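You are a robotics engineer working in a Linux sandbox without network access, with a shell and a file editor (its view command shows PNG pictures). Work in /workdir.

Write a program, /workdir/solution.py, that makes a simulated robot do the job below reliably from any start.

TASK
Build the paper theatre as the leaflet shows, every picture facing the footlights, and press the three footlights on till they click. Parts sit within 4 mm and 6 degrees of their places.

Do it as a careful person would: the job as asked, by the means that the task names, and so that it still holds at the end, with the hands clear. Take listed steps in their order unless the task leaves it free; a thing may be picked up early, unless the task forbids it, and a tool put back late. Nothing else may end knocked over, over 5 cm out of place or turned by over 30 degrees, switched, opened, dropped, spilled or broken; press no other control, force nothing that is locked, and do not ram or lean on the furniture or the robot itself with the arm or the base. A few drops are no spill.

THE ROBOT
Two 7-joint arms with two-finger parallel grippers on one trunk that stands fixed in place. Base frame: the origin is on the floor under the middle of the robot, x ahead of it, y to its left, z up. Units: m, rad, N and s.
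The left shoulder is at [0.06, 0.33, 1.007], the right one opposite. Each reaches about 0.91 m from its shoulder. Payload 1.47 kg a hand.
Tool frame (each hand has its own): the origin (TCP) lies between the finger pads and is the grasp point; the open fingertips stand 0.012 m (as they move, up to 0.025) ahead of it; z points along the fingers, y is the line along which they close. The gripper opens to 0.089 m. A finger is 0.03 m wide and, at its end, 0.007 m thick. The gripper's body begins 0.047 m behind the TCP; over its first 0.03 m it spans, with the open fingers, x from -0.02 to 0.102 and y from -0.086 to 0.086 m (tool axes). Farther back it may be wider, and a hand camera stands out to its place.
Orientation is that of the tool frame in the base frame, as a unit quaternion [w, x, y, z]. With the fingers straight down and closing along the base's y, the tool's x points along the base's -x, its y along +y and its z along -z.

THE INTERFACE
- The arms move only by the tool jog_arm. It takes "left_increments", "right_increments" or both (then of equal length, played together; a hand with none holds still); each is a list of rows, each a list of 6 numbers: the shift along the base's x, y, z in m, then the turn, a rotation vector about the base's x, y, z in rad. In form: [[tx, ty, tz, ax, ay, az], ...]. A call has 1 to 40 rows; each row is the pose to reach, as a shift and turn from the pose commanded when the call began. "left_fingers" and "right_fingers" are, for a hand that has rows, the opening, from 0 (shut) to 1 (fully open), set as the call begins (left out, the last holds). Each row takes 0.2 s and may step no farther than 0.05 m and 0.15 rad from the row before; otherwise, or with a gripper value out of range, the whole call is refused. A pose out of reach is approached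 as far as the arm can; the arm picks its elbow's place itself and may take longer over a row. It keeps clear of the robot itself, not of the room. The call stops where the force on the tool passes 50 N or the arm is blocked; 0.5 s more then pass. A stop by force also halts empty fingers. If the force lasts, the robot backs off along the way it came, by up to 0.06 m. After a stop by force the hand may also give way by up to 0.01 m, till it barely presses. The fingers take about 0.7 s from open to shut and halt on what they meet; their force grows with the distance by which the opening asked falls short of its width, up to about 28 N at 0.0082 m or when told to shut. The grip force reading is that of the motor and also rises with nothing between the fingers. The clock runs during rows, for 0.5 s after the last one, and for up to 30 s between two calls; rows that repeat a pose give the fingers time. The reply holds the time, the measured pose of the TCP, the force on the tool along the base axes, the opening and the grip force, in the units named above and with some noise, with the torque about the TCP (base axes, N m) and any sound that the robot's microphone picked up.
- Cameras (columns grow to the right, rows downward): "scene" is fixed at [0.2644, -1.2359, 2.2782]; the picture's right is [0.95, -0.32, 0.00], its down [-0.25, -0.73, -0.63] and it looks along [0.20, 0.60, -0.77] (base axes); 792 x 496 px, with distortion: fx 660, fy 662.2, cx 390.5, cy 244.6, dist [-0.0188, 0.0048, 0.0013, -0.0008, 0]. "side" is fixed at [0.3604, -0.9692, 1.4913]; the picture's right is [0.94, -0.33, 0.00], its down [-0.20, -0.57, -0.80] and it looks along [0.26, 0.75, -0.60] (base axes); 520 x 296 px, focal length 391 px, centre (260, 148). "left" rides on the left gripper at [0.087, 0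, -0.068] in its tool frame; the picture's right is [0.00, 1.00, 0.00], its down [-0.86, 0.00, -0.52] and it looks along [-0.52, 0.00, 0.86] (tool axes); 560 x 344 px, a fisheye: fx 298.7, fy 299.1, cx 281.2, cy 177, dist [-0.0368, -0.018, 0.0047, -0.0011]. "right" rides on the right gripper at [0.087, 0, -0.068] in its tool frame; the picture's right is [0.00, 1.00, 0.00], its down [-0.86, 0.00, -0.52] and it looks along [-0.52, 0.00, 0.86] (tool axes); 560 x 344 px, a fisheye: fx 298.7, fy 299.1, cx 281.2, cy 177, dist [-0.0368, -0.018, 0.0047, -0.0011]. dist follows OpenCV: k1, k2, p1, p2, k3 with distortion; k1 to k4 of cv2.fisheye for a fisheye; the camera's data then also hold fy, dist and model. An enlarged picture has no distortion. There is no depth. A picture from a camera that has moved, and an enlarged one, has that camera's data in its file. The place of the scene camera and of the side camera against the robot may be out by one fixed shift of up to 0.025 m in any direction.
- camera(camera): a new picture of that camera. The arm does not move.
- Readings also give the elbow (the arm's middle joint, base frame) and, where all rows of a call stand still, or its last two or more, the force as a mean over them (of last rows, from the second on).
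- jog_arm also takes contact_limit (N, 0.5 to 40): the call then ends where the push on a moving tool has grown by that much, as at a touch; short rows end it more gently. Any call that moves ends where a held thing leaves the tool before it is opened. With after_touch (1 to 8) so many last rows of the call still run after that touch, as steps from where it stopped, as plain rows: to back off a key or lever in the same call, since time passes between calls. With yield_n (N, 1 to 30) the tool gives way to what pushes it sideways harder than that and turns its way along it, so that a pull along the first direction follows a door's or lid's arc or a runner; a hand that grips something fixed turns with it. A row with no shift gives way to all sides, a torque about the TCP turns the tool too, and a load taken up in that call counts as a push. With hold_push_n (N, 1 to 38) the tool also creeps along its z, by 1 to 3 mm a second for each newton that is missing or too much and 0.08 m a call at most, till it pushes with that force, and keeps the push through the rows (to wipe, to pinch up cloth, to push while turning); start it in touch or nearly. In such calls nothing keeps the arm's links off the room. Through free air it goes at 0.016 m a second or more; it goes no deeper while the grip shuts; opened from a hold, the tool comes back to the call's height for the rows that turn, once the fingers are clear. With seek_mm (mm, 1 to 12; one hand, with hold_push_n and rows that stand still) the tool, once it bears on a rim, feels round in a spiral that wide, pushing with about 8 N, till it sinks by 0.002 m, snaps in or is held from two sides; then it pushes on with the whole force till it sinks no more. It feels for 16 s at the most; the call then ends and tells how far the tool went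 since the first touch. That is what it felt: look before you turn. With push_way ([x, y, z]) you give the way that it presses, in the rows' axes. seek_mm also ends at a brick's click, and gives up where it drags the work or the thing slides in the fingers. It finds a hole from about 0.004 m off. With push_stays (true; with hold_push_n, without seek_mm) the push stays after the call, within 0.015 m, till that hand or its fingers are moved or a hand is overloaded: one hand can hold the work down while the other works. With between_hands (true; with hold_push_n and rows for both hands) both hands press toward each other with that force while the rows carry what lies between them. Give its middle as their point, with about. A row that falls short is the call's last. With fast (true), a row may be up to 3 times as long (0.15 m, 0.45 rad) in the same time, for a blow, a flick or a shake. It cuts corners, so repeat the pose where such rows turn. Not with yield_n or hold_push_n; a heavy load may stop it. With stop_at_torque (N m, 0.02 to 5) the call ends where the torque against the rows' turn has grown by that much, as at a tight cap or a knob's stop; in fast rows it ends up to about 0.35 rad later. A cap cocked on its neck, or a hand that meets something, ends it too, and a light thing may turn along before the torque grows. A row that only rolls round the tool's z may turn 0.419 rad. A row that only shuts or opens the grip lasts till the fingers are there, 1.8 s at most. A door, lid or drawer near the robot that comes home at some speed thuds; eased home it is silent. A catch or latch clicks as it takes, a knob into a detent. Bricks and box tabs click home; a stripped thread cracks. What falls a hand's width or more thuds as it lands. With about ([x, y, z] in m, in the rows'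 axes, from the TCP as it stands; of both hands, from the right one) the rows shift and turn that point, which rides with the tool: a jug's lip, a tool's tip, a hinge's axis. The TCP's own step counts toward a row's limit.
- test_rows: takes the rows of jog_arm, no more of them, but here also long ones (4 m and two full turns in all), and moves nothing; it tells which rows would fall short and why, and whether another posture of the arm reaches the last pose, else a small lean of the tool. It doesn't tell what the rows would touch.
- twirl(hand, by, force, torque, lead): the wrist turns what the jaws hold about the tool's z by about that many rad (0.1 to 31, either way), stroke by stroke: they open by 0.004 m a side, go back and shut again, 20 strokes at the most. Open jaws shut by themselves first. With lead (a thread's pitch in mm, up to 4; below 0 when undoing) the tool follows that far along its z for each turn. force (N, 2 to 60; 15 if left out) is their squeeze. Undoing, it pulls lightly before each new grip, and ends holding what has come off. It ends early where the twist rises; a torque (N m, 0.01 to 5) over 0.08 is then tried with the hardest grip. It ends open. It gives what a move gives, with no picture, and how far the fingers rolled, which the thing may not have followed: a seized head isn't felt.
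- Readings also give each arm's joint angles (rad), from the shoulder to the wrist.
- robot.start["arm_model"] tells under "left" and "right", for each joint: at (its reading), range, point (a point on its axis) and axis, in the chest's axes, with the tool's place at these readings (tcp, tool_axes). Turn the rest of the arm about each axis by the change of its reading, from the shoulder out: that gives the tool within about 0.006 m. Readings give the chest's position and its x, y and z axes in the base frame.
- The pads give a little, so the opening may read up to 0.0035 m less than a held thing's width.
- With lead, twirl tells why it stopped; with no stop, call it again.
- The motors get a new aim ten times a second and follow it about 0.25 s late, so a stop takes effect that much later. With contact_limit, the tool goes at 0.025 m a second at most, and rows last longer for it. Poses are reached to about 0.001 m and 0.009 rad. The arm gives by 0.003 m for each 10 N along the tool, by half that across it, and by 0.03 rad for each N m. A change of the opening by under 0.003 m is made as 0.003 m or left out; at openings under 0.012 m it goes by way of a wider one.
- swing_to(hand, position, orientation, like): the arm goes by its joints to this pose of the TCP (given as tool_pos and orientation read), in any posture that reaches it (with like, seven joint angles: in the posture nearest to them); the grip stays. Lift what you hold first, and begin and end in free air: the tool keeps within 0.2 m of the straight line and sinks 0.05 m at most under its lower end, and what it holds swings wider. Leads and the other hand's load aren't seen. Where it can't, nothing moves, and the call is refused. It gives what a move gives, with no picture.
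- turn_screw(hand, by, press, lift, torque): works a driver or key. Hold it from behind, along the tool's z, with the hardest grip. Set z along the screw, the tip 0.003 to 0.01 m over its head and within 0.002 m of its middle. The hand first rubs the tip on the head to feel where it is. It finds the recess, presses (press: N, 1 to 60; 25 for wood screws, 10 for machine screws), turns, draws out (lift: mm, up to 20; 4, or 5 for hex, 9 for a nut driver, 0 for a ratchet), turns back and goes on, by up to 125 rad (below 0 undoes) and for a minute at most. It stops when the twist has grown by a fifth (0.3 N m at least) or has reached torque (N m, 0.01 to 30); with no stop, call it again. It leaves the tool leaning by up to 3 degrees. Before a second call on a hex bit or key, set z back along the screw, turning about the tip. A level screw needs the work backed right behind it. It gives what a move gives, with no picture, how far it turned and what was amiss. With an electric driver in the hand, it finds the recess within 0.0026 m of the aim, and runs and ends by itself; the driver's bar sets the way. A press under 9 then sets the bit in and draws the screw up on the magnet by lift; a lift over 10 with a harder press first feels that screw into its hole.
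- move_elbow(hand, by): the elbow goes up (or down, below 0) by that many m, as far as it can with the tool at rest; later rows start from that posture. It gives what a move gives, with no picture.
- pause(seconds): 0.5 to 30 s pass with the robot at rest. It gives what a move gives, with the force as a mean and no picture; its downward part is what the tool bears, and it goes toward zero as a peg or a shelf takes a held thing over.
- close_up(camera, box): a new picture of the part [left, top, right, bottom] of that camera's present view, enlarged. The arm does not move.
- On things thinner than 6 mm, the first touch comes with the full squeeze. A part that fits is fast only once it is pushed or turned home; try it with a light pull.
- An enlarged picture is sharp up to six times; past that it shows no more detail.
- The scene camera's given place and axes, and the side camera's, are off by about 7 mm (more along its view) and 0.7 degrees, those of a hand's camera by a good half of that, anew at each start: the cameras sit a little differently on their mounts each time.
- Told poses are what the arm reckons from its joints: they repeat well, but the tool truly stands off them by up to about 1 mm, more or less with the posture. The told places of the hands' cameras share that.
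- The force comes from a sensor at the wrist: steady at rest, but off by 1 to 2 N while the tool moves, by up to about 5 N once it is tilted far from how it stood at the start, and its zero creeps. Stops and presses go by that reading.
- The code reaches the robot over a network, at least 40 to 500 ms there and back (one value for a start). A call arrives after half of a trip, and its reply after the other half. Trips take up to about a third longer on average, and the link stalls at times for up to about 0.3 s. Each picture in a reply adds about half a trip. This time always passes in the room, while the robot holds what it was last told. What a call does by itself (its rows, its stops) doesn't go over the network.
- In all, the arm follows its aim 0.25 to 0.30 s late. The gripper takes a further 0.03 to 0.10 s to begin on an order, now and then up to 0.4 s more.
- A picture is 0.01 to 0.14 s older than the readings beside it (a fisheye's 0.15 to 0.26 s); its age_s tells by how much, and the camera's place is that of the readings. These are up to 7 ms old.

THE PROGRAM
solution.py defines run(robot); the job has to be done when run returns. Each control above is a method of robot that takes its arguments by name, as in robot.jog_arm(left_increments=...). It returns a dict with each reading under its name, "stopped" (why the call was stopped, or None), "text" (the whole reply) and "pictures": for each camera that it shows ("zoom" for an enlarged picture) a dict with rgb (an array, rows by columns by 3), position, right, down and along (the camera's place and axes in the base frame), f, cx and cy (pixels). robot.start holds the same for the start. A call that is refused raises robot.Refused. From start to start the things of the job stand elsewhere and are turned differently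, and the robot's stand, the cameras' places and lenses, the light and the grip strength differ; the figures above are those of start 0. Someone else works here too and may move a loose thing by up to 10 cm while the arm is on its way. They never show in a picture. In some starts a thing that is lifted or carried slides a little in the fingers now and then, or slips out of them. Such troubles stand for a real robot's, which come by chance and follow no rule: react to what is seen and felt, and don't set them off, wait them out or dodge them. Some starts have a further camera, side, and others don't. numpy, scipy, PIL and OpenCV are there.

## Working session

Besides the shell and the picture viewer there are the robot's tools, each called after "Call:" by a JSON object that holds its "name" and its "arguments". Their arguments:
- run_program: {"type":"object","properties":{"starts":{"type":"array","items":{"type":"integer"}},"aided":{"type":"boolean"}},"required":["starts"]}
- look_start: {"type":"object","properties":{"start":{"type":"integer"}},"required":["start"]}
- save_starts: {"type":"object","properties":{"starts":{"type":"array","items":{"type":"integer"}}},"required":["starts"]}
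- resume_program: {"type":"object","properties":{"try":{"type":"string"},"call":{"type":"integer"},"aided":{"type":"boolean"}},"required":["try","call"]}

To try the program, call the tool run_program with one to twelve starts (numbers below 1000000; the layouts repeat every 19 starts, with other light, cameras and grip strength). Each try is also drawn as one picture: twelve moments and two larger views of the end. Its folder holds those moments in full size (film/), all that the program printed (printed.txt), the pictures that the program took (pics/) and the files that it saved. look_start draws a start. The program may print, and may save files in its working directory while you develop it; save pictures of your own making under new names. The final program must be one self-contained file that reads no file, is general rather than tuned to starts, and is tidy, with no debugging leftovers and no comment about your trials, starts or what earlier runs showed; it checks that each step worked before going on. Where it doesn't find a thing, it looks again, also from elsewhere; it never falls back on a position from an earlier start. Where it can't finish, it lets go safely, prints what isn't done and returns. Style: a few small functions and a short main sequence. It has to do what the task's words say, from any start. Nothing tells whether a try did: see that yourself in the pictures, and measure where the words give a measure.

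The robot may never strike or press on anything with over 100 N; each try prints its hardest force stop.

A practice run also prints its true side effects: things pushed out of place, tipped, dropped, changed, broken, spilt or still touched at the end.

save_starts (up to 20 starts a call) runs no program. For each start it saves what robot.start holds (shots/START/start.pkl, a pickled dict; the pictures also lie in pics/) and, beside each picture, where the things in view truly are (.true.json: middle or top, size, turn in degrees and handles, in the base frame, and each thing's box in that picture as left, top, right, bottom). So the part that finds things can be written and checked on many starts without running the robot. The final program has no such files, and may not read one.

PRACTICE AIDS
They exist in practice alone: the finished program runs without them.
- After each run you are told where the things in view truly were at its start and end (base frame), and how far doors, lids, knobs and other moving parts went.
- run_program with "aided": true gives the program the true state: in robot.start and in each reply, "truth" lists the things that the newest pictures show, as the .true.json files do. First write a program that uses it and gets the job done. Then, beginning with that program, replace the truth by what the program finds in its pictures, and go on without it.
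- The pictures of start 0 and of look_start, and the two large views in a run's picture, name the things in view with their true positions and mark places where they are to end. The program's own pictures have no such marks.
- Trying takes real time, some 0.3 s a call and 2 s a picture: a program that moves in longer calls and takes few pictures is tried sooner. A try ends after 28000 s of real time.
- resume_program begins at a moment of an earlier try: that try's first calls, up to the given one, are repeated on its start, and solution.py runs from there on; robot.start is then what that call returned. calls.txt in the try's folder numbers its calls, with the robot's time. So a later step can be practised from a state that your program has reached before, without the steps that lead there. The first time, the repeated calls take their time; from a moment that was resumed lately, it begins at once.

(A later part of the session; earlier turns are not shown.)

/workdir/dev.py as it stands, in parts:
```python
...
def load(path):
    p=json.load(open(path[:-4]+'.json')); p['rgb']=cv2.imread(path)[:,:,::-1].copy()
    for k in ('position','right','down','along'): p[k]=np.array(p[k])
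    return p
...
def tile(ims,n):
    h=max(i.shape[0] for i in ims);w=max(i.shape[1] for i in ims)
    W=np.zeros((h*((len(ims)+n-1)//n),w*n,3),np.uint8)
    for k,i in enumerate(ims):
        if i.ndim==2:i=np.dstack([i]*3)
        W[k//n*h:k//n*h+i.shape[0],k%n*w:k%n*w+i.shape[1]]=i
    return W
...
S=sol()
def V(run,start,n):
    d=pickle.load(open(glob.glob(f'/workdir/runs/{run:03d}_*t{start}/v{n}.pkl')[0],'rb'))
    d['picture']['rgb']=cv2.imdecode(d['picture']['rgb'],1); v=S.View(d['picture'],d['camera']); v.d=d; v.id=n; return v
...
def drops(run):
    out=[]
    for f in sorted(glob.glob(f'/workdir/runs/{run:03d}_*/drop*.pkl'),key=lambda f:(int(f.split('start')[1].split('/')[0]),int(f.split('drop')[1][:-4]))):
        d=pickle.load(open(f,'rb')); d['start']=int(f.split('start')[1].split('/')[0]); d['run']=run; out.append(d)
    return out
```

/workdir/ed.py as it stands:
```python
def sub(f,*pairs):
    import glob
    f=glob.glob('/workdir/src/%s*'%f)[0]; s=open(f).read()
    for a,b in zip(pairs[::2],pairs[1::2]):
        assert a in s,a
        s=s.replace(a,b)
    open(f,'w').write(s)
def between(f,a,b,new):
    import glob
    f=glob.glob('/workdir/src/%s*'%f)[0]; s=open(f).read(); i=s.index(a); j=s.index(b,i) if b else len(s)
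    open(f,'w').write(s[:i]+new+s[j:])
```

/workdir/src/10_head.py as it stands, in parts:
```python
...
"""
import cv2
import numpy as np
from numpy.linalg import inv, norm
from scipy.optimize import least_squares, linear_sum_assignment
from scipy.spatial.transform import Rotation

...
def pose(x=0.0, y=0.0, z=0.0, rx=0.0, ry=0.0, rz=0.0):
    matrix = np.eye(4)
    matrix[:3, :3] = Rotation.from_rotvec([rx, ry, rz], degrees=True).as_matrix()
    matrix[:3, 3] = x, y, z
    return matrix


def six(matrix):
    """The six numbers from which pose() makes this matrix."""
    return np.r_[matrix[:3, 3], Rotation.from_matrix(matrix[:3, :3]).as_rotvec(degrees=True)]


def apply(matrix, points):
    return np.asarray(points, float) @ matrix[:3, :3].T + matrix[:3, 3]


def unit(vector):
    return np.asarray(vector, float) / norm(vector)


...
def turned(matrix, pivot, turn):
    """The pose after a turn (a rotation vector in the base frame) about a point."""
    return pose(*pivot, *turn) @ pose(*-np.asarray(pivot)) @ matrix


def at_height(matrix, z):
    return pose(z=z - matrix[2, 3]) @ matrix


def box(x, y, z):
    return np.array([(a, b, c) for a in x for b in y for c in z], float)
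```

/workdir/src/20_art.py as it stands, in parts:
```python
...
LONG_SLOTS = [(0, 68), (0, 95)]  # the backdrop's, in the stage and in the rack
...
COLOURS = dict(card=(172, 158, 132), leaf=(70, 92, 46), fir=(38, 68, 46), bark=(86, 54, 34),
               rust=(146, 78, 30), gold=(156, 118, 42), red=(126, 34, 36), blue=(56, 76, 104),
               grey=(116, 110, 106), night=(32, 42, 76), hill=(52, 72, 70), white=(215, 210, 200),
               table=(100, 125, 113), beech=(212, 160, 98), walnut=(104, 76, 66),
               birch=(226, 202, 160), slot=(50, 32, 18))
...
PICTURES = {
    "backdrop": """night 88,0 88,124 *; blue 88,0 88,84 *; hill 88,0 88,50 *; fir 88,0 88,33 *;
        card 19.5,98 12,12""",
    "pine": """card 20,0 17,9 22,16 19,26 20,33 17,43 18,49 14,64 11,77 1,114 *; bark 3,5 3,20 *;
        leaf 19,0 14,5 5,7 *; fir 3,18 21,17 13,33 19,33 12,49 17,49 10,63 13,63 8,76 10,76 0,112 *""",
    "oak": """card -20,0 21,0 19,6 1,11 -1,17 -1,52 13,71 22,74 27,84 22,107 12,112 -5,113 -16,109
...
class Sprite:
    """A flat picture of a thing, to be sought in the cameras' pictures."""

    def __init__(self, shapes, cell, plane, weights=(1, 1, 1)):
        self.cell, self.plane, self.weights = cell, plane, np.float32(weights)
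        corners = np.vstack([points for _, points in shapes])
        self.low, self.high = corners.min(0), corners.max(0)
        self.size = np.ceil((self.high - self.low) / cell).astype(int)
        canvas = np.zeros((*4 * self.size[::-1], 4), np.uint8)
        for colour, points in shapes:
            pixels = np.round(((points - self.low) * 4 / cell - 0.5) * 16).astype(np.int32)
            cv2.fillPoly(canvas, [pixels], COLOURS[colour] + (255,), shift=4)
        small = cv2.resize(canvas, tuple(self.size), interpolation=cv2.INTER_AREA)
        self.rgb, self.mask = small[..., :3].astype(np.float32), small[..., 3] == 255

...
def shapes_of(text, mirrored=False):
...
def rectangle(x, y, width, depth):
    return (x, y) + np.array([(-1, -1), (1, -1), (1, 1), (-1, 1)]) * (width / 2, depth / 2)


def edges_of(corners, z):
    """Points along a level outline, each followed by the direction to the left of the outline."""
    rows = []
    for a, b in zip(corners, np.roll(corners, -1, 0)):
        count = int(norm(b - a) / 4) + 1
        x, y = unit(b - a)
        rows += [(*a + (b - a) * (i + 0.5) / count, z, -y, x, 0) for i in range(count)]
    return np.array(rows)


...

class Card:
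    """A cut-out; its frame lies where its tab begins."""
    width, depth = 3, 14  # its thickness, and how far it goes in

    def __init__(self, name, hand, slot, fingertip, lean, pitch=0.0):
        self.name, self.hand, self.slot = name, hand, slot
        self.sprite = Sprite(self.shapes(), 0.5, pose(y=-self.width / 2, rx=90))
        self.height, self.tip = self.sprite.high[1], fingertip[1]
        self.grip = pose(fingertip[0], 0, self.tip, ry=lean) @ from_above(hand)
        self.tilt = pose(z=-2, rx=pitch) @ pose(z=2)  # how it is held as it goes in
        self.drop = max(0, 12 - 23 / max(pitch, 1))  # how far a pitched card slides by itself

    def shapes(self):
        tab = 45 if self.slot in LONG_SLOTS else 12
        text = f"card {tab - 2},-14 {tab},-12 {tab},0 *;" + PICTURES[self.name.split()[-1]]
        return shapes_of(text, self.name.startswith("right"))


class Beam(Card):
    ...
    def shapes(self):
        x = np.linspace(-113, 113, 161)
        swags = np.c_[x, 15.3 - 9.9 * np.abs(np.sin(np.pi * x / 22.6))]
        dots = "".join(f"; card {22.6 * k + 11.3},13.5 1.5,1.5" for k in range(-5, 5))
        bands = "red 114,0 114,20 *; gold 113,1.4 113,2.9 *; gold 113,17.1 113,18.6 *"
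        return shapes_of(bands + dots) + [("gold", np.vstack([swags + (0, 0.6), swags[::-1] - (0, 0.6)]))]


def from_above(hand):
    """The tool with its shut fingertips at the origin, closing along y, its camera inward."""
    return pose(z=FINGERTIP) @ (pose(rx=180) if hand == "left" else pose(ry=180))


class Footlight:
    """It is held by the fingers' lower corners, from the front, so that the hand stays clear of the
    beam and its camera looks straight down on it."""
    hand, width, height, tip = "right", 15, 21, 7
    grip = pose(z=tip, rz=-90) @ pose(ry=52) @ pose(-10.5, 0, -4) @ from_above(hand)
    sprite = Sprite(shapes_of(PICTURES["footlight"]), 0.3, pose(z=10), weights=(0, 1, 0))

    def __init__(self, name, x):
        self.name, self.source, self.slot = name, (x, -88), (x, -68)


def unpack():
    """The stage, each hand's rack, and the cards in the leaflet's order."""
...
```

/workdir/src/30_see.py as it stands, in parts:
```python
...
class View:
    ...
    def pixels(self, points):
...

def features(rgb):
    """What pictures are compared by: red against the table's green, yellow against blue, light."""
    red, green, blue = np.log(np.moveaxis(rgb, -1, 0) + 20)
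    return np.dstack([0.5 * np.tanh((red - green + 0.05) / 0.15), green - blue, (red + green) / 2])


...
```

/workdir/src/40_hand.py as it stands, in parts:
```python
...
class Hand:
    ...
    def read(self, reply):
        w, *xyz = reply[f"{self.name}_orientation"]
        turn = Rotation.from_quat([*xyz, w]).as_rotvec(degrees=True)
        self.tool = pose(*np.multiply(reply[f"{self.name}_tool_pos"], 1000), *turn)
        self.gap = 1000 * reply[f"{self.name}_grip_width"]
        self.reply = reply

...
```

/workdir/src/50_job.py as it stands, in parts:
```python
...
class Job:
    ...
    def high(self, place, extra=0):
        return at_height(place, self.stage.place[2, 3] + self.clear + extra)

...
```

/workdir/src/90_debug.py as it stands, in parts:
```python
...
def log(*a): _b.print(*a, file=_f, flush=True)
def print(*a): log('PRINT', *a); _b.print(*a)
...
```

View /workdir/v/a.png

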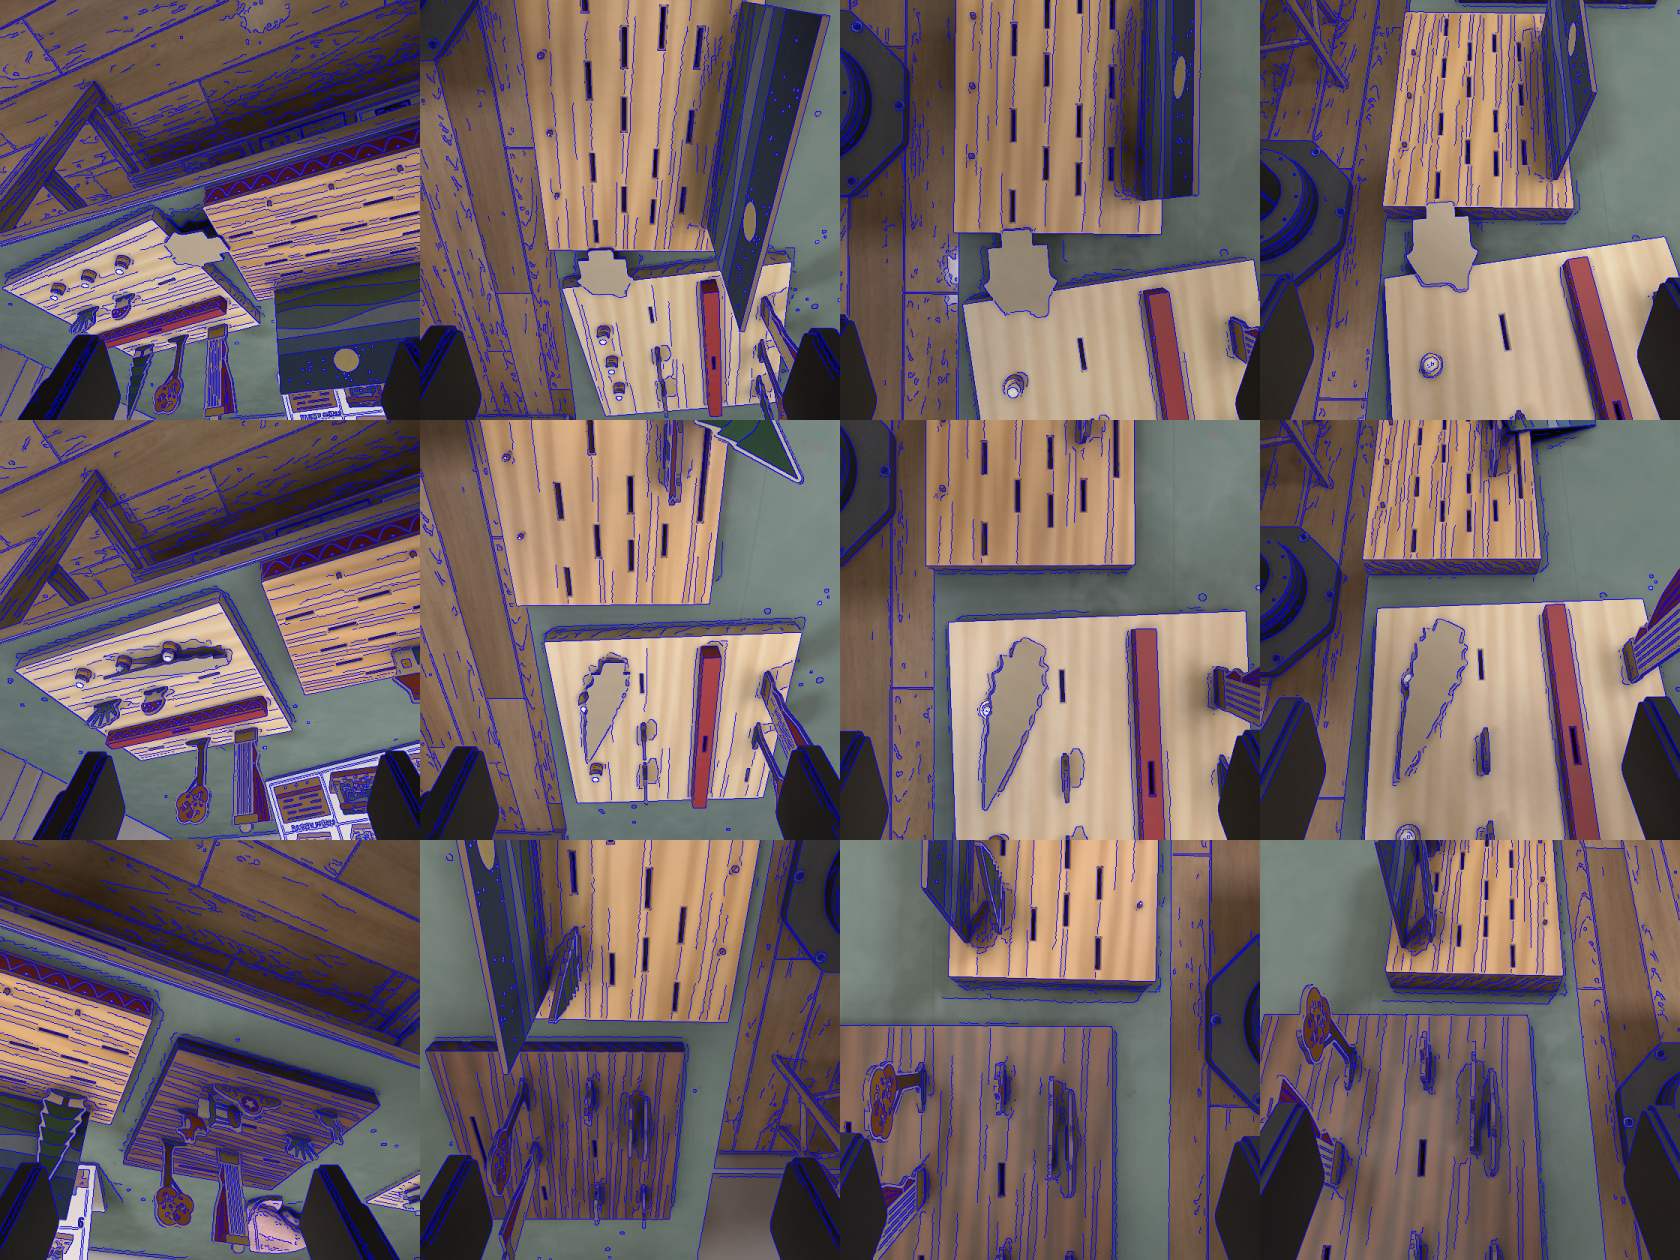

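```bash
cd /workdir && cat > p1.py <<'E'
from dev import *
from sol import *
import time,sys
EW=1.0
def soft(rgb,sigma):
    logs=np.log(rgb+20)
    rise=np.hypot(*np.gradient(logs,axis=(0,1))).max(2)
    return cv2.GaussianBlur(np.dstack([features(rgb),EW*rise**2/(rise**2+0.04**2)]).astype(np.float32),(0,0),sigma)
class Side:
    def __init__(s,shapes,y,cell,sigma):
        sp=Sprite([('slot',np.array(rectangle(*(shapes_box(shapes)))))]+shapes,0.5,pose(y=y,rx=90))
        own=Sprite([('slot',np.array(rectangle(*(shapes_box(shapes)))))]+[('white',p) for _,p in shapes],0.5,pose()).rgb[...,0]>100
        k=int(cell/0.5); s.cell=cell; s.plane=sp.plane
        s.f=soft(cv2.GaussianBlur(sp.rgb,(0,0),0.7),sigma)[::k,::k].copy()
        s.mask=cv2.dilate(own.astype(np.uint8),np.ones((3,3)))[::k,::k].copy()
        s.pts=sp.grid()[::k,::k]; s.o=s.pts[0,0]
        s.points=s.pts[s.mask>0]; v=s.f[s.mask>0]; v=v-v.mean(0); s.v=v/norm(v)
    def grid(s,m):
        h,w=s.mask.shape; x,z=np.meshgrid(np.arange(w//2-m,w//2+m),np.arange(h//2-m,h//2+m))
        return s.o+s.cell*np.dstack([x,0*x,z])
def shapes_box(shapes):
    c=np.vstack([p for _,p in shapes]); return (*(c.min(0)+c.max(0))/2,*(np.ptp(c,axis=0)+5))
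def sample(v,pts):
    return cv2.remap(v.soft,v.pixels(pts).astype(np.float32),None,cv2.INTER_LINEAR,borderMode=cv2.BORDER_REPLICATE)
def sides(card,cell,sigma):
    sh=card.shapes()
    return Side(sh,-card.width/2,cell,sigma),Side([(sh[0][0],p) for _,p in sh],card.width/2,cell,sigma)
def scores(views,sd,places,mid):
    tot=0;W=0
    for v in views:
        ray=v.camera[:3,3]-(places[:,:3,:3]@mid+places[:,:3,3]); c=(places[:,:3,1]*ray).sum(1)/norm(ray,axis=1)
        s=sd[int(c.mean()>0)]; w=np.clip(abs(c)-0.2,0,0.5)
        f=sample(v,s.points@places[:,:3,:3].transpose(0,2,1)+places[:,None,:3,3]); f-=f.mean(1,keepdims=True)
        n=(f*s.v).sum((1,2))/np.sqrt((f*f).sum((1,2))+len(s.points)*0.01)
        tot=tot+w*n;W=W+w
    return tot/(W+0.25)
rng=np.random.default_rng(0)
def poses(X):
    M=np.tile(np.eye(4),(len(X),1,1)); M[:,:3,:3]=Rotation.from_rotvec(X[:,3:],degrees=True).as_matrix(); M[:,:3,3]=X[:,:3]; return M
def refine(views,sd,place,mid,spread,rounds,n=40):
    base=place@pose(*mid); mean=np.zeros(6); cov=np.diag(np.square(spread)).astype(float)
    for _ in range(rounds):
        X=rng.multivariate_normal(mean,cov,n); X[0]=mean
        P=base@poses(X)@pose(*-mid); sc=scores(views,sd,P,mid); top=np.argsort(-sc)[:n//5]
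        d=X[top]-mean; cov=0.6*cov+0.4*d.T@d/len(d); mean=X[top].mean(0)
    return sc[top[0]],P[top[0]]
def cands(v,sd,c,mid,size):
    out=[]
    for k,s in enumerate(sd):
        g=s.grid(int(150/s.cell))
        ray=unit(c-v.camera[:3,3]); F=np.eye(4); F[:3,:3]=Rotation.align_vectors([ray],[[0,1-2*k,0]])[0].as_matrix(); F[:3,3]=c
        for tilt,n in ((0,1),(38,4),(58,6)):
          for a in np.arange(n)*180/n:
            T=max((F@pose(ry=a)@pose(rx=t) for t in(tilt,-tilt)),key=lambda T:T[2,1]*(2*k-1))
            for spin in np.arange(0,360,800/size):
                p=T@pose(ry=spin)@pose(*-mid)
                r=cv2.matchTemplate(sample(v,apply(p,g)),s.f,cv2.TM_CCOEFF_NORMED,mask=s.mask)
                _,sc,_,at=cv2.minMaxLoc(np.where(np.abs(r)<1,r,0))
                out.append((sc,k,p@pose(*(g[at[1],at[0]]-s.o))))
    return out
NM={'backdrop':'night','left pillar':'left curtain','right pillar':'right curtain','crest':'star','left oak':'left oak','right oak':'right oak','beam':'valance'}
def truth(d,v):
    n=NM.get(d['name'],d['name'].split()[-1]); t=[x for x in v.d['truth'] if x['name'].startswith(n)]
    return t
def setup(d,sigma=2.0):
    stage,racks,beam,cards=unpack(); card=[c for c in cards if c.name==d['name']][0]
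    views=[V(d['run'],d['start'],n) for n in d['views']]
    for v in views: v.soft=soft(v.rgb,sigma)
    m=(card.sprite.low+card.sprite.high)/2
    return card,views,np.array([m[0],0,m[1]]),max(card.sprite.high-card.sprite.low)
def draw(v,card,p,size=200,span=90):
    im=v.picture['rgb'].copy(); m=(card.sprite.low+card.sprite.high)/2
    y=card.width/2*np.sign(apply(inv(p),v.camera[:3,3])[1])
    c=v.pixels(apply(p,(m[0],0,m[1]))); k=size/(2*span*1.6)
    im=cv2.warpAffine(im,np.array([[k,0,size/2-k*c[0]],[0,k,size/2-k*c[1]]]),(size,size))
    for _,q in card.shapes()[:2]:
        px=(v.pixels(apply(p,np.c_[q[:,0],0*q[:,0]+y,q[:,1]]))-c)*k+size/2
        cv2.polylines(im,[(px*16).astype(np.int32)],True,(0,255,255),1,cv2.LINE_AA,4)
    return im
def one(i):
    cv2.setNumThreads(1)
    d=drops(32)[i]; card,views,mid,size=setup(d); sd=sides(card,2 if size>80 else 1.5,2.0); t=time.time()
    c=d['c'].copy(); c[2]=772
    C=[(j,cands(views[j],sd,c,mid,min(size,130))) for j in (0,2)]
    pickle.dump(C,open(f'v/c{i}.pkl','wb')); print(i,d['name'],len(C[0][1]),round(time.time()-t),flush=True)
if __name__=='__main__':
    for i in map(int,sys.argv[1:]): one(i)
E
(OMP_NUM_THREADS=1 python3 p1.py 0 1 & OMP_NUM_THREADS=1 python3 p1.py 8 ; wait)
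```

```text
0 cottage 726 43
8 right pine 1276 51
1 deer 792 47
```

```bash
cd /workdir && python3 - <<'E'
s=open('p1.py').read()
a=s.index('def cands'); b=s.index("NM=")
s=s[:a]+'''from scipy.fft import rfft2,irfft2
def cands(v,sd,c,mid,size):
    out=[]; cell=sd[0].cell; N=int(320/cell/8)*8 if cell>1.7 else 192
    ray=unit(c-v.camera[:3,3]); F=pose(*c,*Rotation.align_vectors([ray],[[0,1,0]])[0].as_rotvec(degrees=True))
    x,z=(np.mgrid[:N,:N][::-1]-N//2)*cell; G=apply(F,np.dstack([x,0*x,z]))
    I=sample(v,G).transpose(2,0,1); I=rfft2([*I,(I*I).sum(0)])
    for k,s in enumerate(sd):
        T0=np.zeros_like(s.f); T0[s.mask>0]=s.v
        for tilt,n in ((0,1),(38,4),(58,6)):
          for a in np.arange(n)*180/n:
            for spin in np.arange(0,360,800/size):
                T,T2=(pose(ry=a)@pose(rx=t+180*k)@pose(ry=spin)@pose(*-mid) for t in (tilt,-tilt))
                A=np.c_[T[::2,:3:2][:2],apply(T,s.o)[::2]/cell+N//2]
                t=cv2.warpAffine(T0,A,(N,N)); m=cv2.warpAffine(np.float32(s.mask),A,(N,N),flags=cv2.INTER_NEAREST)
                t=(t.transpose(2,0,1)-t[m>0].mean(0)[:,None,None])*m
                num=irfft2((I[:4]*rfft2(t).conj()).sum(0)); q=irfft2(I*rfft2(m).conj())
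                r=np.fft.fftshift(num/np.sqrt(q[4]-(q[:4]**2).sum(0)/m.sum()+0.01*m.sum())/norm(t))
                _,sc,_,at=cv2.minMaxLoc(r)
                out.append((sc,k,G[at[1],at[0]],F@T,F@T2))
    return out
'''+s[b:]
open('p1.py','w').write(s)
E
export OMP_NUM_THREADS=1; (python3 p1.py $(seq 0 2 46) > v/o1 & python3 p1.py $(seq 1 2 47) >v/o2 ; wait); head -3 v/o1 v/o2
cat > p2.py <<'E'
from p1 import *
def lift(v,c,g,p):
    o=v.camera[:3,3]; return turned(p,o,Rotation.align_vectors([g-o],[c-o])[0].as_rotvec(degrees=True))
def two(i):
    cv2.setNumThreads(1)
    d=drops(32)[i]; card,views,mid,size=setup(d); sd=sides(card,3 if size>80 else 2,2.0); t=time.time()
    c=d['c'].copy(); c[2]=772
    res=[]
    for j,C in pickle.load(open(f'v/c{i}.pkl','rb')):
      for k in (0,1):
        kept=[]
        for sc,kk,g,*P in sorted(C,key=lambda x:-x[0]):
            if kk==k and sum(norm(g-h)<20 for h in kept)<2 and len(kept)<8:
                kept.append(g); v=views[j]; ray=unit(g-v.camera[:3,3])
                for p in P:
                    p=lift(v,c,g,p); z=apply(p,mid)[2]
                    Q=np.array([pose(*ray*(h-z)/ray[2])@p for h in np.arange(740,850,2.)])
                    p=Q[scores(views,sd,Q,mid).argmax()]
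                    res.append((*refine(views,sd,p,mid,[2,2,2,8,4,8],3,25),j,k,sc))
    res.sort(key=lambda x:-x[0])
    res=[(*refine(views,sd,r[1],mid,[2,2,2,6,4,6],10),*r[2:]) for r in res[:8]]
    res.sort(key=lambda x:-x[0])
    pickle.dump(res,open(f'v/r{i}.pkl','wb'))
    T=[x for v in views for x in truth(d,v) if 'tilt' in x or x['foot_top_z'][0]>0.7575] if d['name']!='beam' else []
    err=lambda p:min([norm(apply(p,mid)-np.array(x['centre'])*1000) for x in T]+[99])
    good=[r for r in res if err(r[1])<5]; bad=[r for r in res if err(r[1])>=5]
    f=lambda r:'%.2f v%d k%d c%.2f e%.1f'%(r[0][0],*r[0][2:],err(r[0][1])) if r else '-'
    print(i,d['name'],'OK ' if err(res[0][1])<5 else 'BAD',f(good),'|',f(bad),'tilt',round(np.degrees(np.arccos(res[0][1][2,2]))),[x.get('tilt') for x in T][:1],round(time.time()-t),flush=True)
if __name__=='__main__':
    for i in map(int,sys.argv[1:]): two(i)
E
python3 - <<'E'
from p1 import *
d=drops(32)[20]; print(truth(d,V(32,d['start'],d['views'][0])))
E
```

```text
==> v/o1 <==
0 cottage 726 4
2 fox 572 3
4 right pillar 1298 6

==> v/o2 <==
1 deer 792 4
3 toadstool 484 2
5 beam 1298 6
[{'name': 'fern cut-out', 'centre': [0.48, 0.096, 0.784], 'size': [0.047, 0.003, 0.049], 'yaw': -90.0, 'tilt': 0, 'foot_top_z': [0.759, 0.808]}, {'name': 'fern cut-out', 'centre': [0.545, -0.435, 0.77], 'size': [0.047, 0.003, 0.049], 'yaw': -90.0, 'tilt': 0, 'foot_top_z': [0.746, 0.795]}]
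```

```bash
cd /workdir && export OMP_NUM_THREADS=1 OPENBLAS_NUM_THREADS=1; (python3 p2.py $(seq 0 2 46) > v/o1 & python3 p2.py $(seq 1 2 47) >v/o2 ; wait); sort -n v/o1 v/o2
```

```text
0 cottage OK  0.65 v2 k1 c0.61 e1.0 | 0.40 v0 k0 c0.49 e99.0 tilt 98 [99] 3
1 deer BAD - | 0.38 v0 k0 c0.51 e15.3 tilt 87 [89] 3
2 fox BAD - | 0.42 v0 k0 c0.56 e35.3 tilt 64 [59] 2
3 toadstool BAD - | 0.49 v0 k1 c0.64 e99.0 tilt 95 [93] 2
4 right pillar OK  0.67 v2 k1 c0.62 e1.9 | 0.48 v2 k0 c0.55 e99.0 tilt 85 [86] 3
5 beam BAD - | 0.42 v0 k1 c0.50 e99.0 tilt 75 [] 3
6 crest OK  0.63 v2 k0 c0.72 e0.8 | 0.41 v0 k0 c0.65 e31.3 tilt 90 [90] 1
7 backdrop OK  0.67 v2 k0 c0.66 e1.4 | 0.63 v2 k0 c0.70 e7.1 tilt 110 [110] 12
8 right pine OK  0.55 v2 k1 c0.57 e0.4 | 0.43 v2 k0 c0.60 e99.0 tilt 82 [45] 2
9 left oak OK  0.57 v2 k1 c0.49 e0.5 | 0.31 v0 k1 c0.48 e84.4 tilt 100 [100] 2
10 right fern BAD - | 0.44 v2 k1 c0.59 e8.2 tilt 116 [0] 2
11 left pillar OK  0.72 v2 k1 c0.72 e2.4 | 0.57 v2 k1 c0.66 e8.6 tilt 90 [90] 3
12 beam BAD - | 0.58 v2 k0 c0.62 e99.0 tilt 91 [] 3
13 crest OK  0.69 v2 k1 c0.63 e2.5 | 0.46 v0 k1 c0.57 e10.0 tilt 88 [90] 1
14 backdrop BAD - | 0.32 v0 k0 c0.32 e99.0 tilt 82 [90] 12
15 right pine OK  0.57 v0 k1 c0.54 e1.2 | 0.44 v2 k0 c0.59 e99.0 tilt 81 [0] 2
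16 left oak BAD - | 0.43 v0 k0 c0.49 e6.4 tilt 95 [96] 2
17 right fern BAD - | 0.41 v2 k1 c0.53 e41.7 tilt 91 [0] 2
18 left pine OK  0.63 v2 k0 c0.71 e2.0 | 0.36 v2 k1 c0.45 e99.0 tilt 21 [21] 2
19 right oak BAD - | 0.37 v0 k0 c0.45 e16.0 tilt 93 [89] 2
20 left fern BAD - | 0.46 v0 k0 c0.57 e41.6 tilt 2 [0] 2
21 hare BAD - | 0.42 v2 k1 c0.56 e99.0 tilt 98 [90] 1
22 beam BAD - | 0.59 v2 k0 c0.47 e99.0 tilt 90 [] 3
23 crest BAD - | 0.40 v0 k0 c0.54 e25.2 tilt 5 [0] 1
24 left pine BAD - | 0.39 v2 k0 c0.45 e99.0 tilt 112 [100] 2
25 right oak BAD - | 0.31 v0 k0 c0.44 e99.0 tilt 141 [90] 2
26 left fern BAD - | 0.61 v2 k1 c0.58 e92.9 tilt 90 [82] 2
27 hare BAD - | 0.49 v0 k1 c0.62 e99.0 tilt 94 [158] 2
28 beam BAD - | 0.60 v2 k0 c0.61 e99.0 tilt 77 [] 3
29 crest BAD - | 0.37 v0 k0 c0.52 e13.3 tilt 146 [146] 1
30 left pine OK  0.69 v2 k1 c0.66 e2.4 | 0.45 v0 k1 c0.60 e33.0 tilt 90 [90] 2
31 right oak OK  0.42 v0 k0 c0.60 e2.2 | 0.34 v0 k0 c0.44 e80.2 tilt 70 [72] 2
32 left fern OK  0.67 v2 k0 c0.62 e1.2 | 0.48 v0 k0 c0.69 e24.6 tilt 92 [90] 2
33 hare BAD 0.44 v0 k0 c0.67 e0.8 | 0.49 v0 k1 c0.60 e99.0 tilt 91 [95] 2
34 beam BAD - | 0.48 v0 k1 c0.63 e99.0 tilt 170 [] 2
35 crest OK  0.43 v0 k0 c0.63 e1.4 | 0.41 v0 k0 c0.62 e11.5 tilt 23 [24] 1
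36 cottage OK  0.73 v2 k0 c0.84 e1.7 | 0.44 v0 k0 c0.58 e11.0 tilt 90 [90] 3
37 deer BAD - | 0.36 v2 k1 c0.48 e99.0 tilt 85 [89] 3
38 fox BAD - | 0.41 v2 k1 c0.58 e52.0 tilt 107 [34] 2
39 toadstool OK  0.62 v0 k0 c0.55 e1.7 | 0.48 v0 k1 c0.60 e74.9 tilt 90 [90] 2
40 right pillar BAD - | 0.46 v0 k0 c0.56 e99.0 tilt 89 [90] 3
41 beam BAD - | 0.43 v0 k1 c0.53 e99.0 tilt 119 [] 3
42 backdrop OK  0.69 v0 k0 c0.63 e2.0 | 0.52 v2 k0 c0.67 e13.9 tilt 51 [51] 11
43 right pine OK  0.58 v2 k1 c0.53 e0.6 | 0.44 v2 k0 c0.58 e99.0 tilt 86 [0] 2
44 left oak BAD - | 0.43 v0 k0 c0.53 e15.1 tilt 81 [77] 2
45 right fern OK  0.57 v2 k1 c0.60 e1.5 | 0.39 v0 k1 c0.58 e99.0 tilt 89 [0] 2
46 left pillar OK  0.69 v2 k1 c0.70 e1.0 | 0.53 v2 k1 c0.66 e8.5 tilt 84 [85] 3
47 beam BAD - | 0.59 v2 k0 c0.72 e99.0 tilt 103 [] 3
```

```bash
cd /workdir && cp -r src src_v1 && python3 - <<'E'
from ed import *
sub('10','''from scipy.optimize''','''from scipy.fft import fftshift, irfft2, rfft2
from scipy.optimize''','''from scipy.spatial.transform''','''from scipy.spatial import KDTree
from scipy.spatial.transform''',
'''def six(matrix):''','''def poses(numbers):
    """Many poses at once, from rows of six numbers."""
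    matrices = np.tile(np.eye(4), (len(numbers), 1, 1))
    matrices[:, :3, :3] = Rotation.from_rotvec(numbers[:, 3:], degrees=True).as_matrix()
    matrices[:, :3, 3] = numbers[:, :3]
    return matrices


def six(matrix):''',
'''def at_height(''','''def turn_between(a, b):
    """The shortest turn that takes one direction into another."""
    return Rotation.align_vectors([b], [a])[0].as_rotvec(degrees=True)


def at_height(''')
sub('20','''    def __init__(self, shapes, cell, plane, weights=(1, 1, 1)):''','''    def __init__(self, shapes, cell, plane, weights=(1, 1, 1), border=0):''',
'''corners.min(0), corners.max(0)''','''corners.min(0) - border, corners.max(0) + border''',
'''        canvas = np.zeros((*4 * self.size[::-1], 4), np.uint8)''','''        canvas = np.full((*4 * self.size[::-1], 4), (*COLOURS["slot"], 0), np.uint8)''',
'''def edges_of(corners, z):''','''def edges_of(corners, z, spacing=4):''','int(norm(b - a) / 4) + 1','int(norm(b - a) / spacing) + 1')
between('20','class Card:','def from_above','''class Part:
    """A piece to be put in. It stands at its spot on a board: first its rack, at last the stage."""
    board = spot = None

    @property
    def place(self):
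        return self.board.place @ self.spot


class Card(Part):
    """A cut-out; its frame lies where its tab begins."""
    width, depth = 3, 14  # its thickness, and how far it goes in

    def __init__(self, name, hand, slot, fingertip, lean, pitch=0.0):
        self.name, self.hand, self.slot = name, hand, slot
        self.sprite = sprite = Sprite(self.shapes(), 0.5, pose(y=-self.width / 2, rx=90))
        self.height, self.tip = sprite.high[1], fingertip[1]
        self.grip = pose(fingertip[0], 0, self.tip, ry=lean) @ from_above(hand)
        self.tilt = pose(z=-2, rx=pitch) @ pose(z=2)  # how it is held as it goes in
        self.drop = max(0, 12 - 23 / max(pitch, 1))  # how far a pitched card slides by itself
        inside = sprite.grid()[::8, ::8][sprite.mask[::8, ::8]]
        front = np.vstack([inside, apply(sprite.plane, edges_of(self.shapes()[1][1], 0, 2)[:, :3]),
                           apply(sprite.plane, edges_of(self.shapes()[0][1], 0, 2)[:, :3])])
        self.points, self.middle = np.vstack([front, front * (1, -1, 1)]), inside.mean(0) * (1, 0, 1)

    def shapes(self):
        tab = 45 if self.slot in LONG_SLOTS else 12
        text = f"card {tab - 2},-14 {tab},-12 {tab},0 *;" + PICTURES[self.name.split()[-1]]
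        return shapes_of(text, self.name.startswith("right"))

    def sides(self):
        """The shapes that each side shows, and its plane."""
        blank = [("card", points * (-1, 1)) for _, points in self.shapes()]
        return [(self.shapes(), self.sprite.plane), (blank, pose(rz=180) @ self.sprite.plane)]


class Beam(Card):
    """The beam is carried like a card; its frame lies in its underside."""
    width, depth, spot = 16, 9, pose(0, 35)

    def shapes(self):
        x = np.linspace(-113, 113, 161)
        swags = np.c_[x, 15.3 - 9.9 * np.abs(np.sin(np.pi * x / 22.6))]
        dots = "".join(f"; card {22.6 * k + 11.3},13.5 1.5,1.5" for k in range(-5, 5))
        bands = "red 114,0 114,20 *; gold 113,1.4 113,2.9 *; gold 113,17.1 113,18.6 *"
        return shapes_of(bands + dots) + [("gold", np.vstack([swags + (0, 0.6), swags[::-1] - (0, 0.6)]))]

    def sides(self):
        top = shapes_of("red 114,-8 114,8 *; slot 12.4,-1.7 12.4,1.7 *")
        return [(self.shapes(), self.sprite.plane), (top, pose(z=20)),
                (self.shapes()[:1], pose(rz=180) @ self.sprite.plane)]


''')
sub('20','class Footlight:','class Footlight(Part):','''        self.name, self.source, self.slot = name, (x, -88), (x, -68)''','''        self.name, self.spot, self.slot = name, pose(x, -88), (x, -68)''',
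'''weights=(0, 1, 0))
''','''weights=(0, 1, 0))
    blob = Sprite(shapes_of("birch 0,0 15,15; gold 0,0 7.5,7.5"), 1, pose(z=6), weights=(0, 1, 0))
    points = box((-7, 0, 7), (-7, 0, 7), (3, 10, 19))
''')
E
cat > src/35_seek.py <<'E'
# --------------------------------------------------------------------- seeing a part that lies anyhow

CELL = 2  # the step at which a part's sides are compared with pictures


def soften(rgb):
    """A picture's features and the strength of its edges, blurred so that a near miss still counts."""
    rise = np.hypot(*np.gradient(np.log(rgb + 20), axis=(0, 1))).max(2)
    return cv2.GaussianBlur(np.dstack([features(rgb), rise ** 2 / (rise ** 2 + 0.04 ** 2)]), (0, 0), 2)


class Side:
    """One side of a part, as it would look in a softened picture."""

    def __init__(self, shapes, plane):
        sprite = Sprite(shapes, CELL / 4, plane, border=2.5)
        self.frame = plane @ pose(*(sprite.low + sprite.high) / 2)
        self.mask = cv2.dilate(np.uint8(sprite.mask), np.ones((5, 5)))[::4, ::4] > 0
        self.grid = sprite.grid()[::4, ::4]
        look = soften(cv2.GaussianBlur(sprite.rgb, (0, 0), 0.7))[::4, ::4]
        self.mean = look[self.mask].mean(0)
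        self.look = (look - self.mean) * self.mask[..., None]

    def likeness(self, view, places):
        """How much the view looks like this side at each of the places, and how squarely it sees it."""
        seen = view.soft_colours(self.grid[self.mask] @ places[:, :3, :3].swapaxes(1, 2)
                                 + places[:, None, :3, 3])
        mean = seen.mean(1)
        seen = (seen - mean[:, None]).reshape(len(places), -1)
        score = seen @ unit(self.look[self.mask].ravel()) / np.sqrt((seen ** 2 + 0.0025).sum(1))
        off_colour = np.maximum(0, norm((mean - self.mean)[:, :2], axis=1) - TOL)
        camera = (inv(places @ self.frame) @ view.camera)[:, :3, 3]
        return score - off_colour * LAM, np.clip(camera[:, 2] / norm(camera, axis=1) - 0.2, 0, 0.5)

    def sightings(self, view, near):
        """For each way that this side may be turned: its best score in the view, and the two places
        of the part that look like this from the camera. Their distance from it is left open."""
        eye, size = view.camera[:3, 3], 160
        screen = pose(*near, *turn_between((0, 0, 1), eye - near))
        y, x = CELL * (np.mgrid[:size, :size] - size // 2)
        spots = apply(screen, np.dstack([x, y, 0 * x]))
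        seen = np.moveaxis(view.soft_colours(spots), 2, 0)
        seen = rfft2([*seen, (seen ** 2).sum(0)])
        tilts = [(0, 0), *[(a, 38) for a in range(0, 180, 45)], *[(a, 58) for a in range(0, 180, 30)]]
        for axis, tilt in tilts:
            for spin in np.arange(0, 360, 420 / max(self.mask.shape)):
                twins = [pose(rz=axis) @ pose(rx=angle) @ pose(rz=spin) for angle in (tilt, -tilt)]
                corner = apply(twins[0] @ inv(self.frame), self.grid[0, 0])[:2]
                warp = np.c_[twins[0][:2, :2], corner / CELL + size // 2], (size, size)
                mask = cv2.warpAffine(np.float32(self.mask), *warp).round()
                look = cv2.warpAffine(self.look, *warp)
                look = np.moveaxis(look - look[mask > 0].mean(0), 2, 0) * mask
                *sums, squares = irfft2(seen * rfft2(mask).conj())
                spread = np.sqrt(squares - np.square(sums).sum(0) / mask.sum() + 0.01 * mask.sum())
                scores = irfft2((seen[:4] * rfft2(look).conj()).sum(0)) / spread / norm(look)
                _, score, _, at = cv2.minMaxLoc(fftshift(scores))
                there = turned(screen, eye, turn_between(near - eye, spots[at[::-1]] - eye))
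                yield score, there[:3, 3], [there @ twin @ inv(self.frame) for twin in twins]


class Search:
    """Finds the whole pose of a part from several views of it."""

    def __init__(self, part, views):
        self.part, self.views = part, views
        self.sides = [Side(*side) for side in part.sides()]
        self.random = np.random.default_rng(0)

    def scores(self, places):
        total, weights = np.zeros(len(places)), 0.25
        for view in self.views:
            for side in self.sides:
                if (inv(places @ side.frame) @ view.camera)[:, 2, 3].max() > 30:
                    score, weight = side.likeness(view, places)
                    total, weights = total + score * weight, weights + weight
        return total / weights

    def best(self, places):
        return places[self.scores(np.array(places)).argmax()]

    def refine(self, place, rounds, frame=None, spread=(2, 2, 2, 6, 6, 6)):
        """The best score and place nearby, by drawing ever closer round the best of random tries.
        They spread along and about the axes of a frame, given in the part's own."""
        frame = pose(*self.part.middle) if frame is None else frame
        mean, scatter = np.zeros(6), np.diag(np.square(spread))
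        for _ in range(rounds):
            steps = np.vstack([mean, self.random.multivariate_normal(mean, scatter, 35)])
            places = place @ frame @ poses(steps) @ inv(frame)
            scores = self.scores(places)
            best = np.argsort(-scores)[:7]
            scatter = 0.6 * scatter + 0.4 * (steps[best] - mean).T @ (steps[best] - mean) / len(best)
            mean = steps[best].mean(0)
        return scores[best[0]], places[best[0]]

    def guesses(self, view, near):
        """Rough places from one view, each at the distance that suits all views best."""
        for side in self.sides:
            spots = []
            for _, spot, twins in sorted(side.sightings(view, near), key=lambda each: -each[0]):
                if len(spots) < 10 and sum(norm(spot - other) < 20 for other in spots) < 2:
                    spots.append(spot)
                    ray = spot - view.camera[:3, 3]
                    shifts = [ray * (near[2] + z - spot[2]) / ray[2] for z in range(-32, 80, 2)]
                    for place in twins:
                        yield self.best([pose(*shift) @ place for shift in shifts])

    def around(self, near, possible):
        """The best score and place near a point, of those places that are possible."""
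        found = [(0, place) for view in self.views[::2] for place in self.guesses(view, near)]
        for rounds, keep in ((3, 12), (8, 3), (14, 1)):
            found = [self.refine(place, rounds) for _, place in found]
            found = sorted(found, key=lambda each: -each[0] - possible(each[1]))[:keep]
        score, place = found[0]
        return score * possible(place), place


E
python3 - <<'E'
from ed import *
sub('30','''def features(rgb):''','''    @cached_property
    def soft(self):
        return soften(self.rgb)

    def soft_colours(self, points):
        pixels = self.pixels(points).astype(np.float32)
        return cv2.remap(self.soft, pixels, None, cv2.INTER_LINEAR, borderMode=cv2.BORDER_REPLICATE)


def features(rgb):''',''' * 3)


    @cached''',''' * 3)

    @cached''')
sub('10','import cv2\n','from functools import cached_property\n\nimport cv2\n')
sub('35','CELL = 2 ','TOL, LAM = 0.15, 1\nCELL = 2 ')
E
cat > p3.py <<'E'
from dev import *
from sol import *
from p1 import truth,draw
def case(d):
    stage,racks,beam,cards=unpack(); card=[c for c in cards if c.name==d['name']][0]
    views=[V(d['run'],d['start'],n) for n in d['views']]
    m=(card.sprite.low+card.sprite.high)/2
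    return card,views,np.array([m[0],0,m[1]])
E
python3 - <<'E'
from p3 import *
D=drops(32)
for i in (0,4,6,8,9,11,13,15,18,30,31,32,35,36,39,43,45,46):
    d=D[i]; card,views,mid=case(d); p=pickle.load(open(f'v/r{i}.pkl','rb'))[0][1]
    S.LAM=0; s=Search(card,views); sc,p=s.refine(p,14)
    T=[x for v in views for x in truth(d,v)]; e=min((apply(p,mid)-np.array(x['centre'])*1000 for x in T),key=norm)
    v=views[0] if i in(18,31,35) else views[2]; side=s.sides[int(apply(inv(p),v.camera[:3,3])[1]>0)]
    m=v.soft_colours(apply(p,side.grid))[side.mask].mean(0)
    print(i,d['name'],round(sc,2),np.round(e,1),'flat %.1f'%np.degrees(np.arccos(abs(p[2,1]))),s.sides.index(side),np.round(m-side.mean,2))
E
```

```text
Traceback (most recent call last):
  File "<stdin>", line 5, in <module>
NameError: name 'Search' is not defined
```

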